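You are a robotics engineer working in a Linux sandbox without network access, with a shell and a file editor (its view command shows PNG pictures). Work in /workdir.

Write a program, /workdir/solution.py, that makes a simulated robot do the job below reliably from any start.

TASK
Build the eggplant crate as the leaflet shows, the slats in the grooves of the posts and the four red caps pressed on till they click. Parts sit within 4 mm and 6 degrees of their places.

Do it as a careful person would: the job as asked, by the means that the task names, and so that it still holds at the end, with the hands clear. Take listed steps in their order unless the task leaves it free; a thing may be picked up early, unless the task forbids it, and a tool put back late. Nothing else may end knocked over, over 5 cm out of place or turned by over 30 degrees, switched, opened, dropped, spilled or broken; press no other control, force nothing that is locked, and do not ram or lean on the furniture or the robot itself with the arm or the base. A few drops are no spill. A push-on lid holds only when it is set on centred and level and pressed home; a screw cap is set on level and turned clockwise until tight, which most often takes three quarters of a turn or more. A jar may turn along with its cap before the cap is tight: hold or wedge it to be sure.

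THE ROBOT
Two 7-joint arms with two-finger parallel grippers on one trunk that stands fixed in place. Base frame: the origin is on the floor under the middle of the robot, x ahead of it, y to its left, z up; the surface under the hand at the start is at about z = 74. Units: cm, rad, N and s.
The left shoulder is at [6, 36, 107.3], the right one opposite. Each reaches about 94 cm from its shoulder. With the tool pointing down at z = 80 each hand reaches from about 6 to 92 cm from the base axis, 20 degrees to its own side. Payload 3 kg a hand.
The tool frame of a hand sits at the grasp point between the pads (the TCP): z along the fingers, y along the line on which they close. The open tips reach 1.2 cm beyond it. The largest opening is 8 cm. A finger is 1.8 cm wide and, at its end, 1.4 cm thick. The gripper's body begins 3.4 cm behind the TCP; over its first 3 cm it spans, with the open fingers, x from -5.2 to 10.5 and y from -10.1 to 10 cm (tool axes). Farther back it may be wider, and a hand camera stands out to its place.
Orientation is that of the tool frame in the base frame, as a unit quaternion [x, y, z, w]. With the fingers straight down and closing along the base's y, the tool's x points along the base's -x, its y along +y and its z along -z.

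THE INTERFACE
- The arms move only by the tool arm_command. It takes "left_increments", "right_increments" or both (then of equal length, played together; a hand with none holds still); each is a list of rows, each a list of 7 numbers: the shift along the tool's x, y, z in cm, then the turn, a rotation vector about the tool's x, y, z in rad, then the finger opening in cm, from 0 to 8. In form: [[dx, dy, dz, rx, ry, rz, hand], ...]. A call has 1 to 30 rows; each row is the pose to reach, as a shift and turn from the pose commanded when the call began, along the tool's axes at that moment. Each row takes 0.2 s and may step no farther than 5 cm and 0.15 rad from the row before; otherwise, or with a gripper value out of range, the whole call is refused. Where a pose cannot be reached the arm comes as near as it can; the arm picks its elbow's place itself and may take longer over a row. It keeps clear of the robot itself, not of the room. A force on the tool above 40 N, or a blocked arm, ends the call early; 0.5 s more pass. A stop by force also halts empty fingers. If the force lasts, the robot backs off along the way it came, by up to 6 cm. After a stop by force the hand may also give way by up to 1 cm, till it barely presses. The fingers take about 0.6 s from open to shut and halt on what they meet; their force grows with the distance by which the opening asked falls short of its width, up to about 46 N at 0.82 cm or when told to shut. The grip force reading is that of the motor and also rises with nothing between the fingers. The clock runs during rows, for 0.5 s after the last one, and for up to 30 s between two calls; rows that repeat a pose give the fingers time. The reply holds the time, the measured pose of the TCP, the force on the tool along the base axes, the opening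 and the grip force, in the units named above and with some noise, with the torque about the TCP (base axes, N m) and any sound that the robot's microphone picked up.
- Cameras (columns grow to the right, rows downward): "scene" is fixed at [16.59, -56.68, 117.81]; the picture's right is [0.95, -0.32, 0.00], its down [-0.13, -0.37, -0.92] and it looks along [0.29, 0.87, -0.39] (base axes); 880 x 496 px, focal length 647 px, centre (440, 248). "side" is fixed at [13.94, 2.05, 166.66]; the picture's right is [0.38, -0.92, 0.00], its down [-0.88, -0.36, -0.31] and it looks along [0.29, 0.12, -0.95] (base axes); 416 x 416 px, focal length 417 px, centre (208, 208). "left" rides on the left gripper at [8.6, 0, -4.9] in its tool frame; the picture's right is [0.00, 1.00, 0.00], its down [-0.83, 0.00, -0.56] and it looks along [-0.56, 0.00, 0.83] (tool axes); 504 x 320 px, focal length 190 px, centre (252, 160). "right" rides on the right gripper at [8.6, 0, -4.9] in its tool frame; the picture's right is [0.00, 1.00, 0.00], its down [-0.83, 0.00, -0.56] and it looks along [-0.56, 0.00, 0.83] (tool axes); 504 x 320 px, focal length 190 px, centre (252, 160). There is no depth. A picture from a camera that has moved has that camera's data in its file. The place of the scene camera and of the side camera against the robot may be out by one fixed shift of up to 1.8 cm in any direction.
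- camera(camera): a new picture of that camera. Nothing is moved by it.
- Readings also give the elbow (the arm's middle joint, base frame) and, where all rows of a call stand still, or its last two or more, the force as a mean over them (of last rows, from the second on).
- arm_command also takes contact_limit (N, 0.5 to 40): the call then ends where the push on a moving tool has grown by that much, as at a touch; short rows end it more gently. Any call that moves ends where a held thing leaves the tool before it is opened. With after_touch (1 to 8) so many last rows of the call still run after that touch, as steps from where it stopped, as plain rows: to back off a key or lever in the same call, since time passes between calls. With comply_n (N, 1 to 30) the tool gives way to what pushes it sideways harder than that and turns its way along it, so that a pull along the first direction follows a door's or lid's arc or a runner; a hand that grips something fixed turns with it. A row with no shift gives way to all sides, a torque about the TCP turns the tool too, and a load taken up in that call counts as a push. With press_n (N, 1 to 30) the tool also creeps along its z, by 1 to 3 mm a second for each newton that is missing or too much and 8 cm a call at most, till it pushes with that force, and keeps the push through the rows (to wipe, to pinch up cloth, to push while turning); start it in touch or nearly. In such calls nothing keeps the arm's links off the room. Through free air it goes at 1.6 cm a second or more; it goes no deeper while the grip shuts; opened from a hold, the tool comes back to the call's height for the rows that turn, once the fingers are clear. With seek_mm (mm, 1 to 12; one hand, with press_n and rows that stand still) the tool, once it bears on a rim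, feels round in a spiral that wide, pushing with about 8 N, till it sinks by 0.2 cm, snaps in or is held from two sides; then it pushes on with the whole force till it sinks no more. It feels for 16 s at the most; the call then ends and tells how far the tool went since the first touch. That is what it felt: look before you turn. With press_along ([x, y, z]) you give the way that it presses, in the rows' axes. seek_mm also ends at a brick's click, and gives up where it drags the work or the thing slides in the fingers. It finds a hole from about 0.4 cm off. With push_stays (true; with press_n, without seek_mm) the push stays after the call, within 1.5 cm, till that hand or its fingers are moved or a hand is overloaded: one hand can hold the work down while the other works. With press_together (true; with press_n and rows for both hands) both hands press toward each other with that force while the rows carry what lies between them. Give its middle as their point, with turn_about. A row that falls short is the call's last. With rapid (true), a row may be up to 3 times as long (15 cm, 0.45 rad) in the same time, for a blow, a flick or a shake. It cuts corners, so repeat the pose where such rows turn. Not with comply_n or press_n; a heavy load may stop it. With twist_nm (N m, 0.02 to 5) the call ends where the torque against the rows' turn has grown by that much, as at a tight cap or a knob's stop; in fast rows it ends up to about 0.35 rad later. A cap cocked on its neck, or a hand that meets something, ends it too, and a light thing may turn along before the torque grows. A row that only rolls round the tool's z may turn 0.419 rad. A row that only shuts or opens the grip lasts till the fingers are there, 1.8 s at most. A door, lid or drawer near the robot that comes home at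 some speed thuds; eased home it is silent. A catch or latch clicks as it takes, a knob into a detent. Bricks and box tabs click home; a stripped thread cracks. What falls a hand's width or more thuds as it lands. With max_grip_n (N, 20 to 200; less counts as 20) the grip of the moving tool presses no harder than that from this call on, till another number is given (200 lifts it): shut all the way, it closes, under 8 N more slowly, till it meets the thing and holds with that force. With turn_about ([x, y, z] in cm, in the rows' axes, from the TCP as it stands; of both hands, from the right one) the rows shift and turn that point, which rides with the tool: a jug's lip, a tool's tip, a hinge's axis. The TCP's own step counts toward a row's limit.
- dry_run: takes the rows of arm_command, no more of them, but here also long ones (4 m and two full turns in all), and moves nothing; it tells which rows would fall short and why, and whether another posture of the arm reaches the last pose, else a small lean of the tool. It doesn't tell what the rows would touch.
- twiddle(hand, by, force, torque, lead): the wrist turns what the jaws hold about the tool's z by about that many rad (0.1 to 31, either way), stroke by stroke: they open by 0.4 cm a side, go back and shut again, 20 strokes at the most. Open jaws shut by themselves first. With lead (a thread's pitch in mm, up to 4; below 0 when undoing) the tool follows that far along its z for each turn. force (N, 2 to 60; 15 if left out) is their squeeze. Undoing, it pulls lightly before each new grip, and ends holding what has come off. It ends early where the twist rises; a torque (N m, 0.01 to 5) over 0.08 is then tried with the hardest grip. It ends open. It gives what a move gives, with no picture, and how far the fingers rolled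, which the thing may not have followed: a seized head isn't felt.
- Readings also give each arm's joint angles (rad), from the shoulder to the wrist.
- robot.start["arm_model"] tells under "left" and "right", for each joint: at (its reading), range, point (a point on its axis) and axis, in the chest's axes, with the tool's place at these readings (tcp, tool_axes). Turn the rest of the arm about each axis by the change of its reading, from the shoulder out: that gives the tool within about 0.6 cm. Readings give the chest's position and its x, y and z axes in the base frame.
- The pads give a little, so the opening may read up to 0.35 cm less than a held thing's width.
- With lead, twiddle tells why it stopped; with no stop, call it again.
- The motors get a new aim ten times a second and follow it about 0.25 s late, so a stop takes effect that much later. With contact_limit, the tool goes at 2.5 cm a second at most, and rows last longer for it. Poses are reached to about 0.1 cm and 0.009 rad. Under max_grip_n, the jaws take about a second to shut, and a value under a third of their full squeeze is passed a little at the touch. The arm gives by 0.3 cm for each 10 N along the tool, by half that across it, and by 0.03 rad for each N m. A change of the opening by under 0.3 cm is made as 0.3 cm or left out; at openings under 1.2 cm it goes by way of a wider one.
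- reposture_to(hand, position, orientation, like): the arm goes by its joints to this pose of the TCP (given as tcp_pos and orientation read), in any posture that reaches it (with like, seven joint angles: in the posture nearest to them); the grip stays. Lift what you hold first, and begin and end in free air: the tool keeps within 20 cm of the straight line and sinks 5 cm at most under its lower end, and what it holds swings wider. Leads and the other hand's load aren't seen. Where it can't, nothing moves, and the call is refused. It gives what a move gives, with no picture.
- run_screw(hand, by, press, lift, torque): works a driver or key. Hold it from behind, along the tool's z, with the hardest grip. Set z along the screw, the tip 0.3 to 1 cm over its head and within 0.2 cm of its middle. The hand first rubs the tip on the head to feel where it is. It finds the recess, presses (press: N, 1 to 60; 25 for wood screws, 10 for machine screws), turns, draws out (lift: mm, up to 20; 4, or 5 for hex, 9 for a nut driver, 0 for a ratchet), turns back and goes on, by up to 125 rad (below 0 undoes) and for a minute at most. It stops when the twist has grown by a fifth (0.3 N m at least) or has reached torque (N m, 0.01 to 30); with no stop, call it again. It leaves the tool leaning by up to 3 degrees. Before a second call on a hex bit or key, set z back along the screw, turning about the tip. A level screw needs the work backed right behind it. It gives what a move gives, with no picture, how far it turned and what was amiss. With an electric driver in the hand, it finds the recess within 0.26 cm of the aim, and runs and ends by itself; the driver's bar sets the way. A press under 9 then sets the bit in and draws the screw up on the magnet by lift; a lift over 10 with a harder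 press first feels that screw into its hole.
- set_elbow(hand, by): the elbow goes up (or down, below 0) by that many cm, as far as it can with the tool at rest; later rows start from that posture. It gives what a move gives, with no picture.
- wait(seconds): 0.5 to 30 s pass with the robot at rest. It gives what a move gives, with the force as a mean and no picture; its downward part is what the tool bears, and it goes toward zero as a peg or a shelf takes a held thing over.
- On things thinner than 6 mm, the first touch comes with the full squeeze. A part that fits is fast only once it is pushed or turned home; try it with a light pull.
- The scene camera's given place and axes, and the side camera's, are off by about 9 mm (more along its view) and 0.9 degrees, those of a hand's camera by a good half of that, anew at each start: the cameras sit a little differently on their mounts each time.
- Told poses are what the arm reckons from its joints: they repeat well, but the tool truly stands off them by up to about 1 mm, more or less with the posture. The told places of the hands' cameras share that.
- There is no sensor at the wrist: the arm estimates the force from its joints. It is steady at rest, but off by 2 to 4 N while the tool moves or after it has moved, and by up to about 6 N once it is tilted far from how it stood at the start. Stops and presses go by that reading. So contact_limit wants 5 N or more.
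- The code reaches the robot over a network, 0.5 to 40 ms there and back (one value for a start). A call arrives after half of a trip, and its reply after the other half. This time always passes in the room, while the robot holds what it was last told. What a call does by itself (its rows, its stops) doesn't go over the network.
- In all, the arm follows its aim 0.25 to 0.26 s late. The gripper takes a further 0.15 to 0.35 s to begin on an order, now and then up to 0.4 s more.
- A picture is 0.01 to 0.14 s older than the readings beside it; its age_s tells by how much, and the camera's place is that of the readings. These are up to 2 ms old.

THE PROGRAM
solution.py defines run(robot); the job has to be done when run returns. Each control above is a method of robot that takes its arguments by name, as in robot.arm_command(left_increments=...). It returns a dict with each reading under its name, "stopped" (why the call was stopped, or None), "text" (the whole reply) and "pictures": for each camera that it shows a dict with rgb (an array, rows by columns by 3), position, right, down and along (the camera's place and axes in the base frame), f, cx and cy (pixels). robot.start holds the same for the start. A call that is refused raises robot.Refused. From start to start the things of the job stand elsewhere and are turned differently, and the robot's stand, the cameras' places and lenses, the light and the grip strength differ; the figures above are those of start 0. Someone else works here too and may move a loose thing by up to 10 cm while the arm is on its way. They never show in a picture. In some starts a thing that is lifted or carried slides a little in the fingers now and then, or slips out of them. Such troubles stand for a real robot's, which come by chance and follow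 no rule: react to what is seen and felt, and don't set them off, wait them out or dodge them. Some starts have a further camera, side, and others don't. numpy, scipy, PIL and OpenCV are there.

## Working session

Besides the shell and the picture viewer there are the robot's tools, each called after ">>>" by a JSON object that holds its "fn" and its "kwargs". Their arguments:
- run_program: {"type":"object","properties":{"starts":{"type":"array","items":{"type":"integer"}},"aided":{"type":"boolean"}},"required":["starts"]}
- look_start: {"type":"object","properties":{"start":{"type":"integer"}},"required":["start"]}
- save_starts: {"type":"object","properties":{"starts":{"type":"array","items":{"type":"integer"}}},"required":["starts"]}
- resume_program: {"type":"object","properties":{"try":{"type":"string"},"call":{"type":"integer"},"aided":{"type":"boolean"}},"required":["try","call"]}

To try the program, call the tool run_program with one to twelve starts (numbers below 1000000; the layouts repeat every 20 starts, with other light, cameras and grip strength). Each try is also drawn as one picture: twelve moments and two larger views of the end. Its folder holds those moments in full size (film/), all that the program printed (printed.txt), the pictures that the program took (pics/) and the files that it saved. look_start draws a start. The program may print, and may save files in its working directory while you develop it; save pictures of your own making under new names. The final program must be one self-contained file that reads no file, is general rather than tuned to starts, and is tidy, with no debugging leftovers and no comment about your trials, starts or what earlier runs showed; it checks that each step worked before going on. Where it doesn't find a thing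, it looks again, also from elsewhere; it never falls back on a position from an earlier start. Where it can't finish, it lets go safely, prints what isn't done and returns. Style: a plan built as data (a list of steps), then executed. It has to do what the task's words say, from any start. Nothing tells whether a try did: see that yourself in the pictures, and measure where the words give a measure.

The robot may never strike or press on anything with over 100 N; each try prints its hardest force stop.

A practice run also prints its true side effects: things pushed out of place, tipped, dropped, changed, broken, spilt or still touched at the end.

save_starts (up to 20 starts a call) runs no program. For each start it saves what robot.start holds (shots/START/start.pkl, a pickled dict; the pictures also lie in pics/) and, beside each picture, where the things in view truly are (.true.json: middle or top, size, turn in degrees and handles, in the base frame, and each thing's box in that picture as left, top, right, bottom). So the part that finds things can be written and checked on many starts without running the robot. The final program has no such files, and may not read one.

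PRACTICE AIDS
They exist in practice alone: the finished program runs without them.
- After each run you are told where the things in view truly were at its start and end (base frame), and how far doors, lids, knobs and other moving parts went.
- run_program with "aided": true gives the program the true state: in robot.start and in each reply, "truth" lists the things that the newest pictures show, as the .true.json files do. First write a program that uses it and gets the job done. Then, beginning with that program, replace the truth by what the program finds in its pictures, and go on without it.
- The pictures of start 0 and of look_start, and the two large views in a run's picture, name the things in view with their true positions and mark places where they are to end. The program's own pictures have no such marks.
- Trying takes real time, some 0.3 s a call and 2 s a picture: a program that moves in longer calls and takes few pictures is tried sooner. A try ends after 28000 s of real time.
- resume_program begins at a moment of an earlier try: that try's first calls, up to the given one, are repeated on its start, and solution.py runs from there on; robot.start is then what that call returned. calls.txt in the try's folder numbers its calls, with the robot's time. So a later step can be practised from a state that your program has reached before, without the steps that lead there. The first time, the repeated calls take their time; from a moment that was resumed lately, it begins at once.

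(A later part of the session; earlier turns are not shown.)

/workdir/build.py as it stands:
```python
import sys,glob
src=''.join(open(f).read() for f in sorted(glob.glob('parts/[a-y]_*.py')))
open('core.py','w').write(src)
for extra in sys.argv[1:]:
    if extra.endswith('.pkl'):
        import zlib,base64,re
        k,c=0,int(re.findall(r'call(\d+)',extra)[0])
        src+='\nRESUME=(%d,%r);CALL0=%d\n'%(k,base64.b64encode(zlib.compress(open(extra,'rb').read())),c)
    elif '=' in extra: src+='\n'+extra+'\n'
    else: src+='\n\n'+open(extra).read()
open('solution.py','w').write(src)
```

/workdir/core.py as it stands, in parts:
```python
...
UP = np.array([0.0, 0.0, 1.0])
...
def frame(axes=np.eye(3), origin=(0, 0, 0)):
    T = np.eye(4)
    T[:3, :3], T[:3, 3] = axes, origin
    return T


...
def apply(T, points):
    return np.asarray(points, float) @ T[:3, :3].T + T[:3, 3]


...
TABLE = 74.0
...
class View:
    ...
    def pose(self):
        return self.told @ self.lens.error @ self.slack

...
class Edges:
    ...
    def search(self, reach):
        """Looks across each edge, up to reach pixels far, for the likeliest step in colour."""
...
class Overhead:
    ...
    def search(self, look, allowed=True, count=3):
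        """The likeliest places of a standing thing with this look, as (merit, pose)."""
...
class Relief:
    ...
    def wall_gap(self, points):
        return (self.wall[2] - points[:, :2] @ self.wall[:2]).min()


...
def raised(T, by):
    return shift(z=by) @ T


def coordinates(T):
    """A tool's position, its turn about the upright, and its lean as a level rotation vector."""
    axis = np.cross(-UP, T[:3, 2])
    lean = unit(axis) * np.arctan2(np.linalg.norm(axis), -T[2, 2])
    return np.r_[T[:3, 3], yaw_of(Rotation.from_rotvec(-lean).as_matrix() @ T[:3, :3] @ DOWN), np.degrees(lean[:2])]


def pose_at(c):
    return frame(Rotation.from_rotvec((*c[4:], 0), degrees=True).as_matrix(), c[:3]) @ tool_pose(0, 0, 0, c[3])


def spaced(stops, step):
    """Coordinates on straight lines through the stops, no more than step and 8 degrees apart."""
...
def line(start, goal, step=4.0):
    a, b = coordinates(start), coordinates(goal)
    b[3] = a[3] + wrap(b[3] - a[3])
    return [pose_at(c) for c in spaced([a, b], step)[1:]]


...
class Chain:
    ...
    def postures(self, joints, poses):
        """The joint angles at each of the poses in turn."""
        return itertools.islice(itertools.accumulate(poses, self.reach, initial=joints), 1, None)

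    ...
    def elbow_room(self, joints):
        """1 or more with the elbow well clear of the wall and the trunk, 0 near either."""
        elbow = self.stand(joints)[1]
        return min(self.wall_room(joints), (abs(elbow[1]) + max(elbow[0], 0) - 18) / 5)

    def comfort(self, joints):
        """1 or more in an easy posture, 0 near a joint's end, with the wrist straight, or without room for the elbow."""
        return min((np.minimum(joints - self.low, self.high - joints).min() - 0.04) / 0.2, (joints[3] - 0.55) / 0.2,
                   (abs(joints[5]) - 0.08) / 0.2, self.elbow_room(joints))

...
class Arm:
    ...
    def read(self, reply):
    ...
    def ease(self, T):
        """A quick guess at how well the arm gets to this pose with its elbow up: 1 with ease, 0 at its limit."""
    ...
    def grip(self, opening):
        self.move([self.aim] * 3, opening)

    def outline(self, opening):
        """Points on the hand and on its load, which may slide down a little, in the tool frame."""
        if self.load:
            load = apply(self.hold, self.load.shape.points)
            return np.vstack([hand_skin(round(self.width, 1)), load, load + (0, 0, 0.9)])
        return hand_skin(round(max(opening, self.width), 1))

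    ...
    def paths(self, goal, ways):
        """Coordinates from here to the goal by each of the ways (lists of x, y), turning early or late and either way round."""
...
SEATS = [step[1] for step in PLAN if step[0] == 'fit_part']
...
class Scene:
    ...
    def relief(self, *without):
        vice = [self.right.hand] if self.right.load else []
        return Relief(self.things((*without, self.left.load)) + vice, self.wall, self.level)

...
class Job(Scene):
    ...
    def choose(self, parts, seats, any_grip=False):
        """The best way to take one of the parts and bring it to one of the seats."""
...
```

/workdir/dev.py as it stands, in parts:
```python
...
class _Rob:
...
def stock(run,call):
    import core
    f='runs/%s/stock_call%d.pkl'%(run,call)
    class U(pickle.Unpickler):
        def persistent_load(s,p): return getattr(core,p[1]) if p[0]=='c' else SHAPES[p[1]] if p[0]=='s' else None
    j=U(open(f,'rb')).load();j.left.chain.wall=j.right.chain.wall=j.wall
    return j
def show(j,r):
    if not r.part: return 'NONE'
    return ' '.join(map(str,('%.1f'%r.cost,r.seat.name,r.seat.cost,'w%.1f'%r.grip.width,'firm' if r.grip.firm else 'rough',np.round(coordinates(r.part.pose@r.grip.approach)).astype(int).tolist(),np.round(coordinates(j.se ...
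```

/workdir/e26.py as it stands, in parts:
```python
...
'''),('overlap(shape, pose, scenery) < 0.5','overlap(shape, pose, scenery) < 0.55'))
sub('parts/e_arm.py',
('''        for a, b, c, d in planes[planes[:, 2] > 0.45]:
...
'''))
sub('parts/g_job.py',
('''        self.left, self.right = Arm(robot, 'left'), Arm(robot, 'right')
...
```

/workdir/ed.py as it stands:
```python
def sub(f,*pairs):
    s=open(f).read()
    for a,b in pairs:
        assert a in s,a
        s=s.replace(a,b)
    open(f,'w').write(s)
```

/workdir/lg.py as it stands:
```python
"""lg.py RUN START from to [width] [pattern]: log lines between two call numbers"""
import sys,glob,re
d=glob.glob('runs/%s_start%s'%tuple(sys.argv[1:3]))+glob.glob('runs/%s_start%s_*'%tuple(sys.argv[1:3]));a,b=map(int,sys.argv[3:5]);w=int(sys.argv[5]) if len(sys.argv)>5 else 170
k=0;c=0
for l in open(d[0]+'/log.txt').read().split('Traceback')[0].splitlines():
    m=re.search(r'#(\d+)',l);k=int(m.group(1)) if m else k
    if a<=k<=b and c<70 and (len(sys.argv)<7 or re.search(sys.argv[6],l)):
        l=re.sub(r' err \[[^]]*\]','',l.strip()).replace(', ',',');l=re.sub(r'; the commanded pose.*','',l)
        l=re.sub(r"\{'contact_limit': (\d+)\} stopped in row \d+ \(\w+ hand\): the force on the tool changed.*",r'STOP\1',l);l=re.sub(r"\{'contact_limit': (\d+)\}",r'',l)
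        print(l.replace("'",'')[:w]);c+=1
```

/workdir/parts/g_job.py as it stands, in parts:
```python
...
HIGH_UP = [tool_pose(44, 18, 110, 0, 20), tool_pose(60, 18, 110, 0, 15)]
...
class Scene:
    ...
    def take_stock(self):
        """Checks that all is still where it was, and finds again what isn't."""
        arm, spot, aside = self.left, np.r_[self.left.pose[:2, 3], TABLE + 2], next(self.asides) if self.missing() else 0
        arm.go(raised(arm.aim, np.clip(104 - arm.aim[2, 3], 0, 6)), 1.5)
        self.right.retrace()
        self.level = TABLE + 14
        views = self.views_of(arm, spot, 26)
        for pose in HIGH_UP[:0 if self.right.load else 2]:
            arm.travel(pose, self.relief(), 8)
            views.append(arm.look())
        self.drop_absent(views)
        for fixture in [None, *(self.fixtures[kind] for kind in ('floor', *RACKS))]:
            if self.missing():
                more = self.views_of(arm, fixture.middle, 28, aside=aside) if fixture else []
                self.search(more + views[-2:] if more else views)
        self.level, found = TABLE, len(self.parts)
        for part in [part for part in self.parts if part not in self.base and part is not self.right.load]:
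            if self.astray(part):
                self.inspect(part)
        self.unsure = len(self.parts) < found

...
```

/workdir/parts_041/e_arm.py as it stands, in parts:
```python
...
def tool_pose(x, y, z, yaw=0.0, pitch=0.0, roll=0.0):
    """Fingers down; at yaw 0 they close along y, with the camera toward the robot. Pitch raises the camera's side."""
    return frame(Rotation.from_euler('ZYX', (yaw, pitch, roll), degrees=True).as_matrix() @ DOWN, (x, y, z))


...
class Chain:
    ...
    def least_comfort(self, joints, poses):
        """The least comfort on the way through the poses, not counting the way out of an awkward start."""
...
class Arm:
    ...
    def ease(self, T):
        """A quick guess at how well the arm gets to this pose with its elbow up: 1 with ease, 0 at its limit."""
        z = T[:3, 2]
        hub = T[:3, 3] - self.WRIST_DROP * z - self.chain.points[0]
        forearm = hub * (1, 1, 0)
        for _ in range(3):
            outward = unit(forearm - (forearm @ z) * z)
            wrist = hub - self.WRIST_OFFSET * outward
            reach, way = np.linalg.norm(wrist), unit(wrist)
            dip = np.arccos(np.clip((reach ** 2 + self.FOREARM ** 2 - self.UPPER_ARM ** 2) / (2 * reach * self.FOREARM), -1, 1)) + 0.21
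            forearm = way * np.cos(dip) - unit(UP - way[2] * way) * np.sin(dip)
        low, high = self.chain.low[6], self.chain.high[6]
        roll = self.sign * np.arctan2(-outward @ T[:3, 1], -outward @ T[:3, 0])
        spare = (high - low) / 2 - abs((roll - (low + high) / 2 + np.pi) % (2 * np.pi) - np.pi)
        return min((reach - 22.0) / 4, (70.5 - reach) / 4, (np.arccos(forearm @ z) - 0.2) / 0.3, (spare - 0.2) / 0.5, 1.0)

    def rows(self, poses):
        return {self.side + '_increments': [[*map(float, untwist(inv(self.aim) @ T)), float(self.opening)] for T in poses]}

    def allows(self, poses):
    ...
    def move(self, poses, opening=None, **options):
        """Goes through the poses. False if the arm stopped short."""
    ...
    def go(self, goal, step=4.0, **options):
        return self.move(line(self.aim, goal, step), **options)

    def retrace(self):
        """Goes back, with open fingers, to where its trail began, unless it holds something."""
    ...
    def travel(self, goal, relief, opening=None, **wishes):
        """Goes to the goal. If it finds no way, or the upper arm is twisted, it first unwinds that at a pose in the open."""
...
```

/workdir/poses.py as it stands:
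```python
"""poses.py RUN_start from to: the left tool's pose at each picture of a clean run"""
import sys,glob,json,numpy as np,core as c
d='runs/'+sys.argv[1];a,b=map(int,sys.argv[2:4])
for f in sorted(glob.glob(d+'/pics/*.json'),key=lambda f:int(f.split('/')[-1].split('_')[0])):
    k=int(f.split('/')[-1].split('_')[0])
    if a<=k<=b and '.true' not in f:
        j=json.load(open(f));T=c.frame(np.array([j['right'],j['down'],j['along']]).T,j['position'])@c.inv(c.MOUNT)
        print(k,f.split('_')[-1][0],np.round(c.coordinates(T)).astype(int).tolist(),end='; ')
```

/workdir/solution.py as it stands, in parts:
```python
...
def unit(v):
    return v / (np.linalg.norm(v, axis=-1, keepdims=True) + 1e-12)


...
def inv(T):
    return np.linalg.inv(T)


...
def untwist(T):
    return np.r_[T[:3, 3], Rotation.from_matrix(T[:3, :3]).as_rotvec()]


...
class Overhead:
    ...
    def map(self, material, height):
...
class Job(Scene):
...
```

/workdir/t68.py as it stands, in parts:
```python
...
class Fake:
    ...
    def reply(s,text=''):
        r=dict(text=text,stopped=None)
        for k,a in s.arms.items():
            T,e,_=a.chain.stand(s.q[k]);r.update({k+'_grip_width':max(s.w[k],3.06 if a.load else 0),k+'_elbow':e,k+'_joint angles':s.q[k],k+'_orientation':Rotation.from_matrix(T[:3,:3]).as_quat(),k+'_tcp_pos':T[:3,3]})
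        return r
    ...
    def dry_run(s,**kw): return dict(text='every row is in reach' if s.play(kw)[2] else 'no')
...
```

View /workdir/runs/043_start161/film.png

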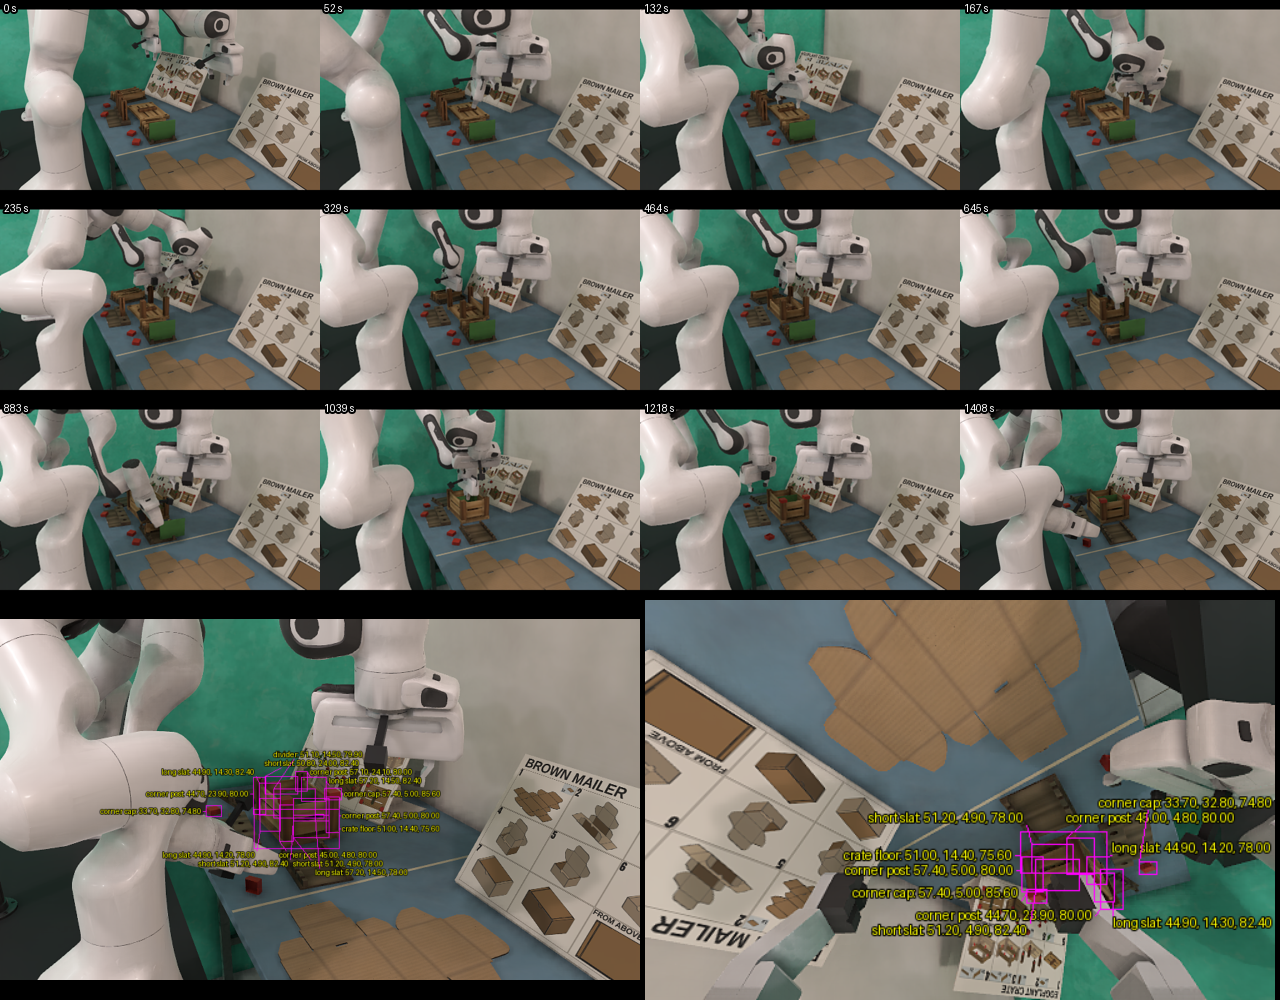

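```bash
cd /workdir && cat > t96.py <<'EOF'
import pickle,numpy as np,glob,re,collections,core as c,sys
from scipy.spatial.transform import Rotation
tot=collections.Counter()
for d in sorted(sum((glob.glob('runs/%s*'%p) for p in sys.argv[1:]),[])):
    try: st,tape=pickle.load(open(d+'/tape.pkl','rb'))
    except Exception: continue
    last=st;C=collections.Counter();ey=[];mind=99
    for n,k,r in tape:
        if 'left_tcp_pos' in r:
            last=r;T=c.frame(Rotation.from_quat(r['left_orientation']).as_matrix(),r['left_tcp_pos']);mind=min(mind,np.linalg.norm(c.apply(T,(0,0,-20.7))[:2]-(6,-36)))
        m=re.search(r'\(row \d+: ([^;)]*)',r['text'])
        if m:
            side='l' if 'left_increments' in k else 'r';C[n[0],side,m.group(1)[:32]]+=1
            if 'other arm' in m.group(1) and side=='l': ey.append(round(last['right_elbow'][1]))
    tot+=C
    if C: print(d[5:],'hub %.0f'%mind,'right ey',sorted(set(ey)),{' '.join(k).replace('the arm would meet',''):v for k,v in C.items()})
print(tot)
EOF
python t96.py 033 042 037 | cut -c1-260
```

```text
033_start129 hub 50 right ey [] {'d l joint 2, 7 at its end (1 is at t': 572, 'd l joint 7 at its end (1 is at the ': 99}
033_start133 hub 55 right ey [] {'d l joint 2, 7 at its end (1 is at t': 650, 'd l joint 7 at its end (1 is at the ': 12}
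033_start136 hub 42 right ey [] {'d l joint 7 at its end (1 is at the ': 16, 'd l joint 5, 6 at its end (1 is at t': 2, 'd l joint 2, 7 at its end (1 is at t': 54}
033_start137 hub 46 right ey [] {'d l joint 7 at its end (1 is at the ': 17, 'd l joint 2, 7 at its end (1 is at t': 1}
033_start138 hub 54 right ey [] {'d l joint 7 at its end (1 is at the ': 19}
033_start139 hub 38 right ey [] {'d l joint 7 at its end (1 is at the ': 308, 'd l joint 2, 7 at its end (1 is at t': 986}
033_start140 hub 37 right ey [] {'d l joint 7 at its end (1 is at the ': 19, 'd l joint 2, 7 at its end (1 is at t': 9}
033_start141 hub 40 right ey [] {'d l joint 3, 7 at its end (1 is at t': 225, 'd l joint 2, 7 at its end (1 is at t': 193, 'd l joint 7 at its end (1 is at the ': 66}
033_start142 hub 39 right ey [] {'d l joint 7 at its end (1 is at the ': 56}
033_start143 hub 47 right ey [] {'d l joint 7 at its end (1 is at the ': 17}
033_start144 hub 32 right ey [] {'d l joint 2, 7 at its end (1 is at t': 19, 'd l joint 7 at its end (1 is at the ': 16}
033_start145 hub 47 right ey [] {'d l joint 7 at its end (1 is at the ': 38, 'd l joint 2, 7 at its end (1 is at t': 35}
037_start155 hub 51 right ey [] {'d l joint 2, 7 at its end (1 is at t': 293, 'd l joint 7 at its end (1 is at the ': 11}
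042_start161 hub 38 right ey [] {'d l joint 2, 7 at its end (1 is at t': 85, 'd l joint 7 at its end (1 is at the ': 40}
042_start163 hub 39 right ey [] {'d l joint 7 at its end (1 is at the ': 18, 'd l joint 2, 7 at its end (1 is at t': 18, 'd l joint 5, 7 at its end (1 is at t': 11, 'd l joint 5, 6, 7 at its end (1 is a': 4, 'd l joint 5, 6 at its end (1 is at t': 4}
042_start165 hub 47 right ey [] {'d l joint 7 at its end (1 is at the ': 50, 'd l joint 2, 7 at its end (1 is at t': 58}
Counter({('d', 'l', 'joint 2, 7 at its end (1 is at t'): 2973, ('d', 'l', 'joint 7 at its end (1 is at the '): 802, ('d', 'l', 'joint 3, 7 at its end (1 is at t'): 225, ('d', 'l', 'joint 5, 7 at its end (1 is at t'): 11, ('d', 'l', 'joint 5, 6 at its end (1 is
```

```bash
cd /workdir && python - <<'EOF'
import pickle,glob,collections,itertools
for d in ('runs/033_start129','runs/033_start139','runs/042_start161','runs/042_start165'):
    st,tape=pickle.load(open(d+'/tape.pkl','rb'));print(d,len(tape),collections.Counter(n for n,k,r in tape))
    runs=[];i=0
    for key,g in itertools.groupby(tape,key=lambda t:t[0]):
        g=list(g);i+=len(g)
        if key=='dry_run' and len(g)>5: runs.append((i,len(g)))
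    print(runs[:30])
st,tape=pickle.load(open('runs/042_start161/tape.pkl','rb'))
for i in (341,342,350,357,361,376): print(i,tape[i][2]['text'][:330].replace('\n','|'))
print(tape[340][2]['left_joint angles'],st['arm_model']['left']['range'])
EOF
```

```text
runs/033_start129 1547 Counter({'dry_run': 827, 'arm_command': 446, 'camera': 191, 'reposture_to': 83})
[(227, 9), (239, 10), (250, 9), (262, 10), (273, 9), (285, 10), (296, 9), (308, 10), (319, 9), (331, 10), (342, 9), (354, 10), (365, 9), (377, 10), (388, 9), (400, 10), (411, 9), (421, 8), (429, 6), (441, 10), (450, 7), (459, 7), (470, 9), (480, 8), (491, 9), (503, 10), (514, 9), (526, 10), (537, 9), (549, 10)]
runs/033_start139 2375 Counter({'dry_run': 1470, 'arm_command': 538, 'camera': 207, 'reposture_to': 160})
[(319, 9), (331, 10), (342, 9), (354, 10), (365, 9), (377, 10), (388, 9), (400, 10), (411, 9), (423, 10), (434, 9), (446, 10), (457, 9), (469, 10), (480, 9), (492, 10), (503, 9), (515, 10), (525, 8), (535, 8), (546, 9), (558, 10), (569, 9), (581, 10), (591, 8), (603, 10), (614, 9), (626, 10), (637, 9), (649, 10)]
runs/042_start161 615 Counter({'arm_command': 271, 'dry_run': 209, 'camera': 109, 'reposture_to': 26})
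[(232, 9), (244, 10), (318, 9), (330, 10), (358, 17), (377, 17), (408, 9), (420, 10), (448, 17), (468, 18)]
runs/042_start165 624 Counter({'arm_command': 278, 'dry_run': 203, 'camera': 119, 'reposture_to': 24})
[(281, 9), (293, 10), (321, 17), (341, 18), (370, 9), (382, 10), (410, 17), (430, 18)]
341 left hand would fall short: row 15, 16 (row 15: joint 2, 7 at its end (1 is at the shoulder); short by 0.4 cm and 1.274 rad; another posture of the arm reaches the last pose)
342 left hand would fall short: row 16, 17 (row 16: joint 2, 7 at its end (1 is at the shoulder); short by 0.4 cm and 1.274 rad; another posture of the arm reaches the last pose)
350 left hand would fall short: row 16, 17 (row 16: joint 2, 7 at its end (1 is at the shoulder); short by 0.4 cm and 1.274 rad; another posture of the arm reaches the last pose)
357 left hand would fall short: row 15, 16 (row 15: joint 2, 7 at its end (1 is at the shoulder); short by 0.4 cm and 1.274 rad; another posture of the arm reaches the last pose)
361 left hand would fall short: row 16, 17 (row 16: joint 2, 7 at its end (1 is at the shoulder); short by 0.4 cm and 1.274 rad; another posture of the arm reaches the last pose)
376 every row is in reach
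[1.429, 0.49, -0.489, 2.1, 0.084, 0.539, -2.443] [[-2.86234, 2.86234], [-1.72788, 1.72788], [-2.86234, 2.86234], [0.10472, 3.03687], [-2.86234, 2.86234], [-0.57596, 3.12414], [-3.64774, 2.07694]]
```

```bash
cd /workdir && cat > t97.py <<'EOF'
import pickle,numpy as np,glob,re,collections,sys
C=collections.Counter();ex={}
for d in sorted(sum((glob.glob('runs/%s*'%p) for p in sys.argv[1:]),[])):
    try: st,tape=pickle.load(open(d+'/tape.pkl','rb'))
    except Exception: continue
    for i,(n,k,r) in enumerate(tape):
        if n not in('dry_run','arm_command'): continue
        R=np.array(k.get('left_increments') or k.get('right_increments'))[:,3:6]
        jump=np.flatnonzero(np.linalg.norm(np.diff(R,axis=0),axis=1)>2)+2
        m=re.search(r'\(row (\d+): ([^;)]*)',r['text'])
        key=(n,'flip' if len(jump) else 'noflip','ok' if not m else 'fail at flip' if len(jump) and int(m.group(1))==jump[0] else 'fail before' if len(jump) and int(m.group(1))<jump[0] else 'fail')
        C[key]+=1;ex[key]=(d,i)
for k,v in sorted(C.items()): print(k,v,ex[k])
EOF
python t97.py 033 042 037 039 040 032 031 030
```

```text
('arm_command', 'noflip', 'ok') 6611 ('runs/042_start165', 623)
('dry_run', 'flip', 'fail at flip') 4021 ('runs/042_start165', 428)
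('dry_run', 'flip', 'ok') 1 ('runs/033_start141', 1079)
('dry_run', 'noflip', 'ok') 2734 ('runs/042_start165', 622)
```

```bash
cd /workdir && python lg.py 033 129 205 300 130 'NOTE|==|choose|!!|swing|#\d+ l' | head -24; cat > t98.py <<'EOF'
from dev import *
import core
j=stock('042_start165',581)
st,tape=pickle.load(open('runs/042_start165/tape.pkl','rb'))
print('wall',j.wall)
seat=[s for s in SEATS if s.name==('cap',1,1)][0]
cap=[p for p in j.parts if p.kind=='cap' and p not in j.seated.values()]
j.misses=[];c=j.choose(cap,[seat]);print(show(j,c))
arm=j.left;arm.allows=lambda p:True
arm.read(tape[583][2]);arm.aim=arm.pose;print(arm.joints,coordinates(arm.aim).round())
goal=raised(c.part.pose@c.grip.approach,5);rel=j.relief();print('ease',arm.ease(goal),arm.ease(raised(goal,-5)))
for path in arm.paths(goal,[[],[(48,20)]]):
    pts=arm.outline(c.grip.opening);gap=min(rel.wall_gap(apply(pose_at(x),pts)) for x in path)
    poses=[pose_at(x) for x in spaced(path,3.5)]+line(goal,raised(goal,-5))
    Js=list(arm.chain.postures(arm.joints,poses));k=int(np.argmin([arm.chain.comfort(x) for x in Js]))
    print(round(path[-1,3]),'gap %.1f'%gap,'comfort %.2f'%arm.chain.comfort(Js[k]),k,len(Js),Js[k].round(2),'room %.2f'%arm.chain.elbow_room(Js[k]))
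EOF
python t98.py
```

```text
#205 l (62.60 16.31 86.62|172.0 -30.3 0.1) w 2.41 F [0.41,0.79,-1.25] ey 38
#210 l (62.57 16.29 84.73|172.0 -30.2 0.1) w 2.41 F [1.42,-0.08,0.18] ey 38
#211 l (62.73 16.22 82.84|171.6 -30.3 0.0) w 2.41 F [0.86,-0.31,1.28] ey 38 
#212 l (62.73 16.22 82.85|171.8 -30.2 -0.4) w 3.61 F [1.21,-0.73,1.01] ey 38
#213 l (62.68 16.23 88.83|171.8 -30.2 -0.4) w 3.61 F [2.35,0.48,-1.32] ey 38
== take_stock #213 t 822
#214 l (62.65 16.22 94.84|171.8 -30.2 -0.4) w 3.61 F [-0.18,-0.33,-0.85] ey 37
#217 l (62.67 16.25 94.83|171.4 -30.3 0.1) w 7.98 F [1.2,-0.29,-1.11] ey 37
#218 swing left 1 [-0.3,0.8,0.8] -> [-0.1,0.7,0.5] ey 34
#228 l (62.70 16.20 94.80|171.8 -30.4 -0.4) w 7.98 F [-0.17,0.35,-0.39] ey 34
#229 swing left 1 [-0.1,0.7,0.5] -> [0.2,0.6,0.2] ey 31
#240 l (62.72 16.24 94.84|171.8 -30.4 -0.4) w 7.98 F [0.68,1.1,-0.72] ey 31
#241 swing left 1 [0.1,0.6,0.2] -> [0.4,0.6,-0.1] ey 28
#251 l (62.70 16.25 94.82|171.8 -30.2 -0.4) w 7.98 F [0.68,-0.92,-0.96] ey 28
#252 swing left 1 [0.4,0.6,-0.1] -> [0.1,0.6,0.3] ey 31
#263 l (62.70 16.25 94.84|171.9 -30.3 -0.7) w 7.98 F [0.65,-0.39,0.16] ey 31
#264 swing left 1 [0.1,0.6,0.3] -> [0.3,0.6,0.0] ey 28
#274 l (62.72 16.27 94.86|171.9 -30.3 -0.7) w 7.98 F [0.23,-1.22,0.91] ey 28
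#275 swing left 1 [0.3,0.6,0.0] -> [0.5,0.6,-0.3] ey 26
#286 l (62.75 16.30 94.81|171.9 -30.3 -0.7) w 7.98 F [1.38,-0.62,-0.11] ey 26
#287 swing left 1 [0.5,0.6,-0.3] -> [0.7,0.7,-0.5] ey 23
#297 l (62.75 16.31 94.80|171.9 -30.3 -0.7) w 7.98 F [1.22,0.24,-0.18] ey 23
#298 swing left 1 [0.7,0.7,-0.5] -> [0.4,0.6,-0.1] ey 27
wall [-1.66533454e-16  1.00000000e+00  5.82524673e+01]
8.3 ('cap', 1, 1) 0.0 w3.1 firm [38, 49, 76, -157, 18, -41] [47, 29, 86, 92, -45, -2]
[ 0.152 -0.01   0.236  2.133 -0.07   1.182 -0.365] [ 53.  18. 104. -45.   7.   7.]
ease 1.0 1.0
-157 gap 0.7 comfort -1.38 23 24 [-0.45  0.31  0.07  2.82 -3.1   0.77 -0.03] room 0.86
-157 gap 0.7 comfort -1.38 26 27 [-0.44  0.31  0.06  2.82 -3.1   0.77 -0.03] room 0.87
-157 gap 0.7 comfort -1.39 27 28 [-0.38  0.31  0.01  2.82 -3.1   0.77 -0.  ] room 1.09
-157 gap 0.7 comfort -1.39 33 34 [-0.39  0.31  0.02  2.82 -3.1   0.77 -0.01] room 1.05
-157 gap 0.7 comfort -1.37 23 24 [-0.5   0.31  0.11  2.82 -3.1   0.77 -0.05] room 0.66
-157 gap 0.7 comfort -1.38 26 27 [-0.49  0.31  0.1   2.82 -3.1   0.77 -0.04] room 0.71
-157 gap 0.7 comfort -1.39 27 28 [-0.42  0.31  0.05  2.82 -3.1   0.77 -0.02] room 0.94
-157 gap 0.7 comfort -1.38 33 34 [-0.44  0.31  0.06  2.82 -3.1   0.77 -0.03] room 0.88
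```

```bash
cd /workdir && python - <<'EOF'
from ed import sub
sub('parts/e_arm.py',('''        return {self.side + '_increments': [[*map(float, untwist(inv(self.aim) @ T)), float(self.opening)] for T in poses]}
''','''        """The poses as the robot takes them; a turn that passes half a circle goes on growing."""
        rows = np.array([untwist(inv(self.aim) @ T) for T in poses])
        for before, row in zip(rows[:, 3:], rows[1:, 3:]):
            if np.linalg.norm(row - before) > np.pi:
                row -= 2 * np.pi * unit(row)
        return {self.side + '_increments': [[*row, float(self.opening)] for row in rows.tolist()]}
'''))
EOF
python build.py; cat >> solution.py <<'EOF'

def run(robot):
    j=Job(robot);a=j.left
    a.go(tool_pose(50,18,108,80,10));print(a.joints)
    for by,pitch in ((-250,10),(-260,35),(-290,0)):
        c0=coordinates(a.aim);c1=coordinates(tool_pose(52,16,106,80+by,pitch));c1[3]=c0[3]+by
        poses=[pose_at(c) for c in spaced([c0,c1],3.5)[1:]]
        print(by,len(poses),'model %.2f'%a.chain.least_comfort(a.joints,poses),robot.dry_run(**a.rows(poses[::-1-len(poses)//30][::-1]))['text'][:200])
    c1=coordinates(tool_pose(52,16,106,80-250,25));c1[3]=c0[3]-250
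    poses=[pose_at(c) for c in spaced([c0,c1],3.5)[1:]]
    try:
        print(a.move(poses),coordinates(a.pose).round(1),a.joints,a.reply['clock'])
    except robot.Refused as e: print('refused',e)
EOF
```

```text
(no output)
```

>>> {"fn": "resume_program", "kwargs": {"try": "042_start165", "call": 2, "aided": true}}

```text
start 165: the program ran to its end; ended at 17 s after 6 calls; force stops 0; side effects: none; picture: runs/044_start165/film.png
truly, at the start (base frame, cm): crate floor middle [53.1, 20.0, 75.6], turned -88.0 degrees; corner post middle [40.2, 28.4, 80.1], turned -90.0 degrees; corner post middle [40.2, 23.0, 80.1], turned 0.0 degrees; corner post middle [40.2, 17.6, 80.1], turned -90.0 degrees; corner post middle [40.3, 12.2, 80.1], turned -180.0 degrees; long slat middle [51.1, 50.0, 77.0], turned 8.0 degrees; short slat middle [54.3, 4.7, 77.0], turned 1.0 degrees; long slat middle [51.6, 46.6, 77.0], turned 8.0 degrees; short slat middle [54.4, 1.3, 77.0], turned 1.0 degrees; long slat middle [52.0, 43.2, 77.0], turned 8.0 degrees; short slat middle [54.4, -2.1, 77.0], turned 1.0 degrees; long slat middle [52.5, 39.9, 77.0], turned 8.0 degrees; short slat middle [54.5, -5.5, 77.0], turned 1.0 degrees; divider middle [54.5, -8.9, 78.9], turned 1.0 degrees; corner cap middle [32.7, 22.7, 75.2], turned 94.0 degrees; corner cap middle [38.1, 48.7, 74.8], turned -164.0 degrees
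truly, at the end (base frame, cm): crate floor middle [53.1, 20.0, 75.6], turned -88.0 degrees; corner post middle [40.2, 28.4, 80.1], turned -90.0 degrees; corner post middle [40.2, 23.0, 80.1], turned 0.0 degrees; corner post middle [40.2, 17.6, 80.1], turned -90.0 degrees; corner post middle [40.3, 12.2, 80.1], turned -180.0 degrees; long slat middle [51.1, 50.0, 77.0], turned 8.0 degrees; short slat middle [54.3, 4.7, 77.0], turned 1.0 degrees; long slat middle [51.6, 46.6, 77.0], turned 8.0 degrees; short slat middle [54.4, 1.3, 77.0], turned 1.0 degrees; long slat middle [52.0, 43.2, 77.0], turned 8.0 degrees; short slat middle [54.4, -2.1, 77.0], turned 1.0 degrees; long slat middle [52.5, 39.9, 77.0], turned 8.0 degrees; short slat middle [54.5, -5.5, 77.0], turned 1.0 degrees; divider middle [54.5, -8.9, 78.9], turned 1.0 degrees; corner cap middle [32.7, 22.7, 75.2], turned 94.0 degrees; corner cap middle [38.1, 48.7, 74.8], turned -164.0 degrees
[ 0.063 -0.243  0.255  2.316  0.274  1.054  1.573]
-250 34 model 1.00 every row is in reach
-260 38 model 0.78 every row is in reach
-290 38 model 1.00 every row is in reach
True [  52.1   16.   106.  -169.9    4.3  -24.8] [ 0.485 -0.258 -0.038  2.498 -0.478  0.588 -2.161] 16.6
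```

```bash
cd /workdir && python build.py && cat > t99.py <<'EOF'
from dev import *
import sys
rows=[]
for d in sorted(sum((glob.glob('runs/%s*'%p) for p in ('028','029','030','031','032','033','037','039','040','042')),[])):
    try: st,tape=pickle.load(open(d+'/tape.pkl','rb'))
    except Exception: continue
    if 'arm_model' not in st: continue
    for side in ('left','right'):
        a=Arm(_Rob(st) if False else type('R',(),{'start':st})(),side,np.array([0,1,60.]))
        for i,(n,k,r) in enumerate(tape):
            if n=='arm_command' and side+'_increments' in k:
                T=frame(Rotation.from_quat(r[side+'_orientation']).as_matrix(),r[side+'_tcp_pos']);self=a
                z = T[:3, 2];hub = T[:3, 3] - self.WRIST_DROP * z - self.chain.points[0];forearm = hub * (1, 1, 0)
                for _ in range(3):
                    outward = unit(forearm - (forearm @ z) * z);wrist = hub - self.WRIST_OFFSET * outward
                    reach, way = np.linalg.norm(wrist), unit(wrist)
                    dip = np.arccos(np.clip((reach ** 2 + self.FOREARM ** 2 - self.UPPER_ARM ** 2) / (2 * reach * self.FOREARM), -1, 1)) + 0.21
                    forearm = way * np.cos(dip) - unit(UP - way[2] * way) * np.sin(dip)
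                plane=unit(np.cross(UP,way));j5=np.arccos(np.clip(plane@unit(np.cross(forearm,z)),-1,1))
                J=r[side+'_joint angles']
                col=np.linalg.norm((hub+a.chain.points[0]*(1,1,0)-a.chain.points[0]*(1,-1,0))[:2])
                rows.append((side=='left',j5,abs(J[4]),J[5],a.ease(T),col,*coordinates(T),int(d[5:8]),i))
R=np.array(rows);np.set_printoptions(suppress=True,linewidth=200,precision=2)
print(len(R),'neg j6',(R[:,3]<0).sum())
for lo,hi in ((0,1),(1,2),(2,2.3),(2.3,2.6),(2.6,2.8),(2.8,3.2)):
    s=(R[:,1]>=lo)&(R[:,1]<hi)
    if s.any(): print(lo,hi,s.sum(),'err',np.percentile(R[s,2]-R[s,1],[5,50,95]))
s=R[:,1]>2.3;print(R[s][::max(s.sum()//14,1)])
print('column',np.sort(R[:,5])[:12])
EOF
python t99.py
```

```text
14715 neg j6 2
0 1 14023 err [-0.17  0.07  0.59]
1 2 634 err [-0.61 -0.02  0.31]
2 2.3 49 err [-0.06 -0.02  0.27]
2.6 2.8 5 err [-0.    0.01  0.03]
2.8 3.2 4 err [-1.21 -1.1  -0.89]
[[   0.      3.13    2.07    0.34    0.66   62.67   49.89  -11.     88.27   29.88   17.35  -30.29   29.    434.  ]
 [   0.      3.1     1.97    0.31    0.35   64.35   54.81  -12.07   88.26   19.91   12.01  -32.74   29.   1191.  ]
 [   0.      3.13    1.9     0.67    0.22   56.22   45.14   -3.95   92.8    40.1    22.44  -26.87   29.    101.  ]
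 [   1.      2.63    2.63    0.9     1.     63.02   49.68   21.96   82.64 -178.54    1.49  -60.24   33.    195.  ]
 [   1.      2.65    2.68    1.02    1.     62.92   49.57   21.91   77.48 -178.68    1.65  -59.73   33.    197.  ]
 [   1.      2.65    2.68    1.02    1.     62.91   49.56   21.91   77.48 -178.68    1.65  -59.73   33.    198.  ]
 [   1.      2.64    2.65    0.96    1.     62.98   49.52   22.     80.01 -178.68    1.65  -59.73   33.    199.  ]
 [   1.      2.64    2.65    0.96    1.     62.98   49.52   22.     80.01 -178.68    1.65  -59.73   33.    201.  ]
 [   0.      3.08    2.22    0.05    0.22   44.96   30.24    3.34   90.93   50.01   26.89  -22.4    33.    109.  ]]
column [25.69 27.33 27.44 27.52 27.52 27.52 27.54 29.32 29.71 29.75 29.77 29.8 ]
```

```bash
cd /workdir && python - <<'EOF'
from ed import sub
sub('parts/e_arm.py',('''        return min((reach - 22.0) / 4, (70.5 - reach) / 4, (np.arccos(forearm @ z) - 0.2) / 0.3, (spare - 0.2) / 0.5, 1.0)
''','''        forearm_turn = np.arccos(np.clip(unit(np.cross(UP, way)) @ unit(np.cross(forearm, z)), -1, 1))
        to_other_base = np.linalg.norm((hub + self.chain.points[0] - self.other.chain.points[0])[:2])
        return min((reach - 22.0) / 4, (70.5 - reach) / 4, (np.arccos(forearm @ z) - 0.2) / 0.3, (spare - 0.2) / 0.5,
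                   (self.chain.high[4] - forearm_turn) / 0.3, (to_other_base - 22.0) / 4, 1.0)
'''))
sub('parts/g_job.py',('''        arm.go(raised(arm.aim, np.clip(104 - arm.aim[2, 3], 0, 6)), 1.5)
        self.right.retrace()
        self.level = TABLE + 14
''','''        risen = arm.go(raised(arm.aim, np.clip(104 - arm.aim[2, 3], 0, 6)), 1.5)
        self.right.retrace()
        if not risen:
            self.level = TABLE
            arm.travel(HIGH_UP[0], self.relief())
        self.level = TABLE + 14
'''))
EOF
python build.py; sed -i 's/j.left.chain.wall=j.right.chain.wall=j.wall/j.left.chain.wall=j.right.chain.wall=j.wall/' dev.py; cat > t98.py <<'EOF'
from dev import *
j=stock('042_start165',581)
seat=[s for s in SEATS if s.name==('cap',1,1)][0]
cap=[p for p in j.parts if p.kind=='cap' and p not in j.seated.values()]
j.misses=[];print(show(j,j.choose(cap,[seat])));print(show(j,j.choose(cap,[seat],True)))
EOF
python t98.py; python build.py hooks.py runs/042_start161/state_17_call573.pkl "REREAD=True"
```

```text
NONE
6.2 ('cap', 1, 1) 0.0 w3.1 firm [38, 49, 76, -75, 19, 5] [47, 29, 87, -88, 20, 1]
```

>>> {"fn": "resume_program", "kwargs": {"try": "041_start161", "call": 1123, "aided": true}}

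```text
start 161: the program ran to its end; ended at 1629 s after 110 calls; force stops 0; side effects: none; picture: runs/045_start161/film.png
truly, at the start (base frame, cm): crate floor middle [51.1, 14.4, 75.6], turned -89.0 degrees; corner post middle [38.2, 23.8, 80.1], turned -96.0 degrees; corner post middle [37.6, 18.4, 80.1], turned -6.0 degrees; corner post middle [37.1, 13.0, 80.1], turned -96.0 degrees; corner post middle [36.5, 7.7, 80.1], turned 174.0 degrees; long slat middle [47.9, 45.3, 77.0], turned 11.0 degrees; short slat middle [46.8, -1.6, 77.0], turned -4.0 degrees; long slat middle [48.5, 41.9, 77.0], turned 11.0 degrees; short slat middle [46.5, -5.0, 77.0], turned -4.0 degrees; long slat middle [49.2, 38.6, 77.0], turned 11.0 degrees; short slat middle [46.3, -8.3, 77.0], turned -4.0 degrees; long slat middle [49.8, 35.3, 77.0], turned 11.0 degrees; short slat middle [46.0, -11.7, 77.0], turned -4.0 degrees; divider middle [45.8, -15.1, 78.9], turned -4.0 degrees; corner cap middle [33.7, 32.8, 74.8], turned 101.0 degrees; corner cap middle [29.5, 19.9, 75.2], turned -40.0 degrees
truly, at the end (base frame, cm): crate floor middle [51.1, 14.4, 75.6], turned -89.0 degrees; corner post middle [57.1, 24.1, 80.0], turned -179.0 degrees; corner post middle [45.0, 4.8, 80.0], turned 1.0 degrees; corner post middle [44.7, 23.8, 80.0], turned -89.0 degrees; corner post middle [57.4, 5.0, 80.0], turned 91.0 degrees; long slat middle [44.9, 14.2, 82.4], turned -89.0 degrees; short slat middle [51.2, 4.9, 78.0], turned 1.0 degrees; long slat middle [57.2, 14.5, 82.4], turned -89.0 degrees; short slat middle [50.9, 24.0, 78.0], turned 1.0 degrees; long slat middle [44.9, 14.2, 78.0], turned -89.0 degrees; short slat middle [50.9, 23.9, 82.4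], turned -179.0 degrees; long slat middle [57.2, 14.5, 78.0], turned -89.0 degrees; short slat middle [51.2, 4.9, 82.4], turned -179.0 degrees; divider middle [51.1, 14.5, 79.9], turned 1.0 degrees; corner cap middle [44.7, 23.8, 85.6], turned 92.0 degrees; corner cap middle [57.4, 5.0, 85.6], turned 1.0 degrees
time 302
```

```bash
cd /workdir && python lg.py 045 161 0 120 150 'NOTE|==|choose|!!|swing|press|#[1-9] l' | head -30; python - <<'EOF'
import itertools
L=[l.split() for l in open('/workdir/runs/041_start163/calls.txt')]
out=[]
for k,g in itertools.groupby(L[330:600],key=lambda l:l[3]):
    g=list(g);out.append('%s%s%s'%(g[0][0],{'arm_command':'A','camera':'c','dry_run':'d','reposture_to':'R'}.get(k,k),'x%d'%len(g) if len(g)>1 else ''))
print(' '.join(out)[:1500])
EOF
python poses.py 041_start163 380 700 | fold -w 200
```

```text
== restore_racks #0 t 0
== fit_part (cap,1,-1) #0 t 0
== take_stock #0 t 0
#1 l (30.24 -13.94 80.82|-150.5 58.5 -0.9) w 4.21 F [5.1,1.5,0.7] ey 12  left hand out of reach,approached as far as the arm can: row 1 (row 1: the ar
#5 l (44.02 18.07 109.94|-0.4 19.8 -0.4) w 4.21 F [0.29,0.78,0.49] ey 33
#7 l (27.19 -13.90 93.42|-0.3 9.9 -0.0) w 8.0 F [-0.72,-0.44,0.46] ey 25
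NOTE stock: missing [] astray [(cap,[30.8,-13.0,75.5],90)]
NOTE   choose 5.5 (cap,1,-1) w3.1   cap (30.23 -13.51 75.55|179.3 -89.6 39.5) at [31,-13,76,39,-13,16] put [57,24,86,-89,-70,-1] open 4.4 2.0s
#54 swing left 4 [0.4,0.7,0.6] -> [1.2,0.5,-0.2] ey 14
#59 swing right 1 [2.0,0.8,-2.4] -> [2.2,0.8,-2.5] ey -18
#67 l (57.21 24.41 86.29|-89.8 -72.3 0.2) w 3.08 F [-5.43,0.85,27.22] ey 33 {press_n: 30,press_along: [0.9522027875785103,-0.006952430998673709,0.3053
== take_stock #70 t 213
NOTE stock: missing [] astray []
== fit_part (cap,1,1) #90 t 243
choose 2.3 (cap,1,1) w3.1   cap (33.68 32.81 74.00|11.1 -0.0 0.0) at [34,33,76,-71,28,10] put [45,24,86,-90,30,0] open 4.9 0.3s
#103 l (44.81 23.38 86.51|-89.1 29.7 -0.0) w 3.04 F [-0.72,4.12,27.83] ey 30 {press_n: 30,press_along: [-0.48992795705216025,0.004780229158045156,0.87
== restore_racks #106 t 296
== clear_hands #106 t 296
#108 swing left 1 [0.6,-0.0,-0.2] -> [-1.0,-0.1,1.4] ey 30
331d 332A 333c 334Ax3 337d 338Ax2 340d 341A 342Rx4 346d 347A 348cx2 350Ax5 355cx2 357A 358d 359A 360c 361Ax3 364d 365A 366d 367A 368cx2 370Ax5 375cx2 377A 378d 379A 380c 381Ax3 384d 385A 386d 387A 388cx2 390Ax4 394cx2 396A 397d 398A 399c 400Ax5 405c 406d 407A 408c 409Ax3 412d 413A 414d 415A 416cx2 418Ax5 423c 424Ax2 426d 427A 428c 429d 430A 431c 432d 433A 434c 435d 436A 437c 438d 439A 440c 441d 442A 443c 444d 445A 446c 447d 448A 449c 450d 451A 452c 453d 454A 455c 456d 457A 458c 459d 460A 461c 462d 463A 464c 465d 466A 467c 468A 469d 470A 471c 472d 473A 474c 475d 476A 477c 478d 479A 480c 481d 482A 483c 484d 485A 486c 487d 488A 489c 490d 491A 492c 493d 494A 495c 496d 497A 498c 499d 500A 501c 502d 503A 504c 505d 506A 507c 508d 509A 510c 511d 512A 513c 514d 515A 516c 517d 518A 519c 520d 521A 522c 523d 524A 525c 526A 527d 528A 529c 530d 531A 532c 533d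 534A 535c 536d 537A 538c 539d 540A 541c 542d 543A 544c 545d 546A 547c 548d 549A 550c 551d 552A 553c 554d 555A 556c 557d 558A 559c 560Ax3 563c 564d 565Ax2 567R 568d 569A 570cx2 572Ax4 576cx2 578Ax2 580d 581A 582c 583d 584A 585c 586d 587A 588c 589d 590A 591c 592d 593A 594c 595d 596A 597c 598d 599A 600c
387 l [61, 31, 91, 3, -1, 5]; 388 r [55, 15, 99, 80, 34, -6]; 394 l [61, 31, 90, 3, 0, 5]; 395 r [55, 15, 99, 80, 34, -6]; 400 l [54, -5, 83, 9, -3, 15]; 408 l [61, 12, 91, 3, -1, 15]; 409 r [54, -1, 
98, 70, 33, -12]; 415 l [62, 12, 90, 3, -1, 15]; 416 r [54, -1, 98, 70, 33, -12]; 421 l [47, -10, 87, 10, -2, 5]; 429 l [58, 21, 95, 3, 0, 5]; 430 r [55, 5, 101, 80, 34, -6]; 435 l [59, 21, 89, 3, 0, 
6]; 436 r [55, 5, 101, 80, 34, -6]; 441 l [60, 42, 81, -67, 9, 4]; 447 l [60, 46, 82, -67, 9, 4]; 450 l [34, 25, 81, -13, 4, 20]; 458 l [52, 31, 89, 3, -2, 30]; 459 r [49, 14, 98, 80, 34, -6]; 466 l [
52, 31, 91, 3, -1, 27]; 471 l [49, 31, 93, 0, 0, 10]; 474 l [52, 31, 94, 65, -18, 8]; 477 l [50, 34, 93, -60, 5, 3]; 480 l [54, 33, 93, -120, 9, -5]; 483 l [44, 18, 110, 0, 0, 20]; 486 l [60, 18, 110,
 0, 0, 15]; 490 l [56, 21, 95, 0, 0, 10]; 493 l [59, 22, 95, 65, -18, 9]; 496 l [57, 25, 95, -60, 5, 3]; 499 l [60, 24, 95, -120, 9, -5]; 502 l [58, 19, 95, 0, 0, 10]; 505 l [59, 20, 95, 65, -18, 9]; 
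508 l [58, 20, 95, -60, 5, 3]; 511 l [59, 19, 95, -120, 9, -5]; 516 l [56, 19, 93, 0, 0, 10]; 519 l [59, 19, 94, 65, -18, 8]; 522 l [56, 23, 93, -60, 5, 3]; 525 l [60, 21, 93, -120, 9, -5]; 528 l [44,
 18, 110, 0, 0, 20]; 531 l [60, 18, 110, 0, 0, 15]; 534 l [55, 23, 95, -20, 4, 10]; 537 l [58, 21, 95, 45, -14, 14]; 541 l [58, 27, 94, -80, 5, 1]; 544 l [62, 24, 95, -140, 7, -7]; 547 l [48, 45, 94, 
-20, 3, 9]; 550 l [51, 40, 95, 45, -14, 14]; 553 l [51, 43, 94, -80, 5, 1]; 556 l [54, 46, 94, -140, 7, -8]; 559 l [58, 23, 91, 0, 0, 10]; 563 l [59, 25, 91, 65, -18, 8]; 566 l [58, 24, 91, -60, 5, 3]
; 569 l [58, 23, 91, -120, 9, -5]; 572 l [59, 23, 87, 3, -1, 20]; 576 l [56, 23, 93, 0, 0, 10]; 579 l [59, 23, 94, 65, -18, 9]; 582 l [56, 27, 93, -60, 4, 3]; 585 l [60, 25, 93, -120, 9, -5]; 588 l [4
4, 18, 110, 0, 0, 20]; 591 l [60, 18, 110, 0, 0, 15]; 595 l [58, 23, 91, 0, 0, 10]; 598 l [59, 24, 91, 65, -18, 9]; 601 l [58, 24, 91, -60, 4, 3]; 604 l [59, 23, 91, -120, 9, -5]; 607 l [59, 23, 89, 2
, 0, 0]; 611 l [58, 23, 87, 2, 0, 0]; 618 l [59, 21, 96, 2, 0, 0]; 619 r [56, 5, 101, 80, 34, -6]; 625 l [58, 22, 90, 2, 0, 0]; 626 r [56, 5, 101, 80, 34, -6]; 631 l [55, 22, 93, 0, 0, 10]; 634 l [59,
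 22, 94, 65, -18, 8]; 637 l [56, 26, 93, -60, 5, 3]; 640 l [60, 25, 93, -120, 9, -5]; 643 l [44, 18, 110, 0, 0, 20]; 646 l [60, 18, 110, 0, 0, 15]; 649 l [39, -3, 80, -55, 8, 6]; 659 l [64, 32, 89, -8
8, 10, 1]; 660 r [58, 14, 99, 70, 33, -12]; 666 l [64, 32, 91, -88, 10, 0]; 670 l [36, 4, 81, -22, 5, 14]; 678 l [53, 12, 89, 1, 0, 15]; 679 r [50, -4, 98, 80, 34, -6]; 685 l [53, 12, 91, 1, 0, 14]; 6
90 l [36, 40, 81, -35, 14, 20]; 699 l [65, 13, 89, -89, 25, 0]; 700 r [54, -7, 100, 60, 30, -18]; 
```

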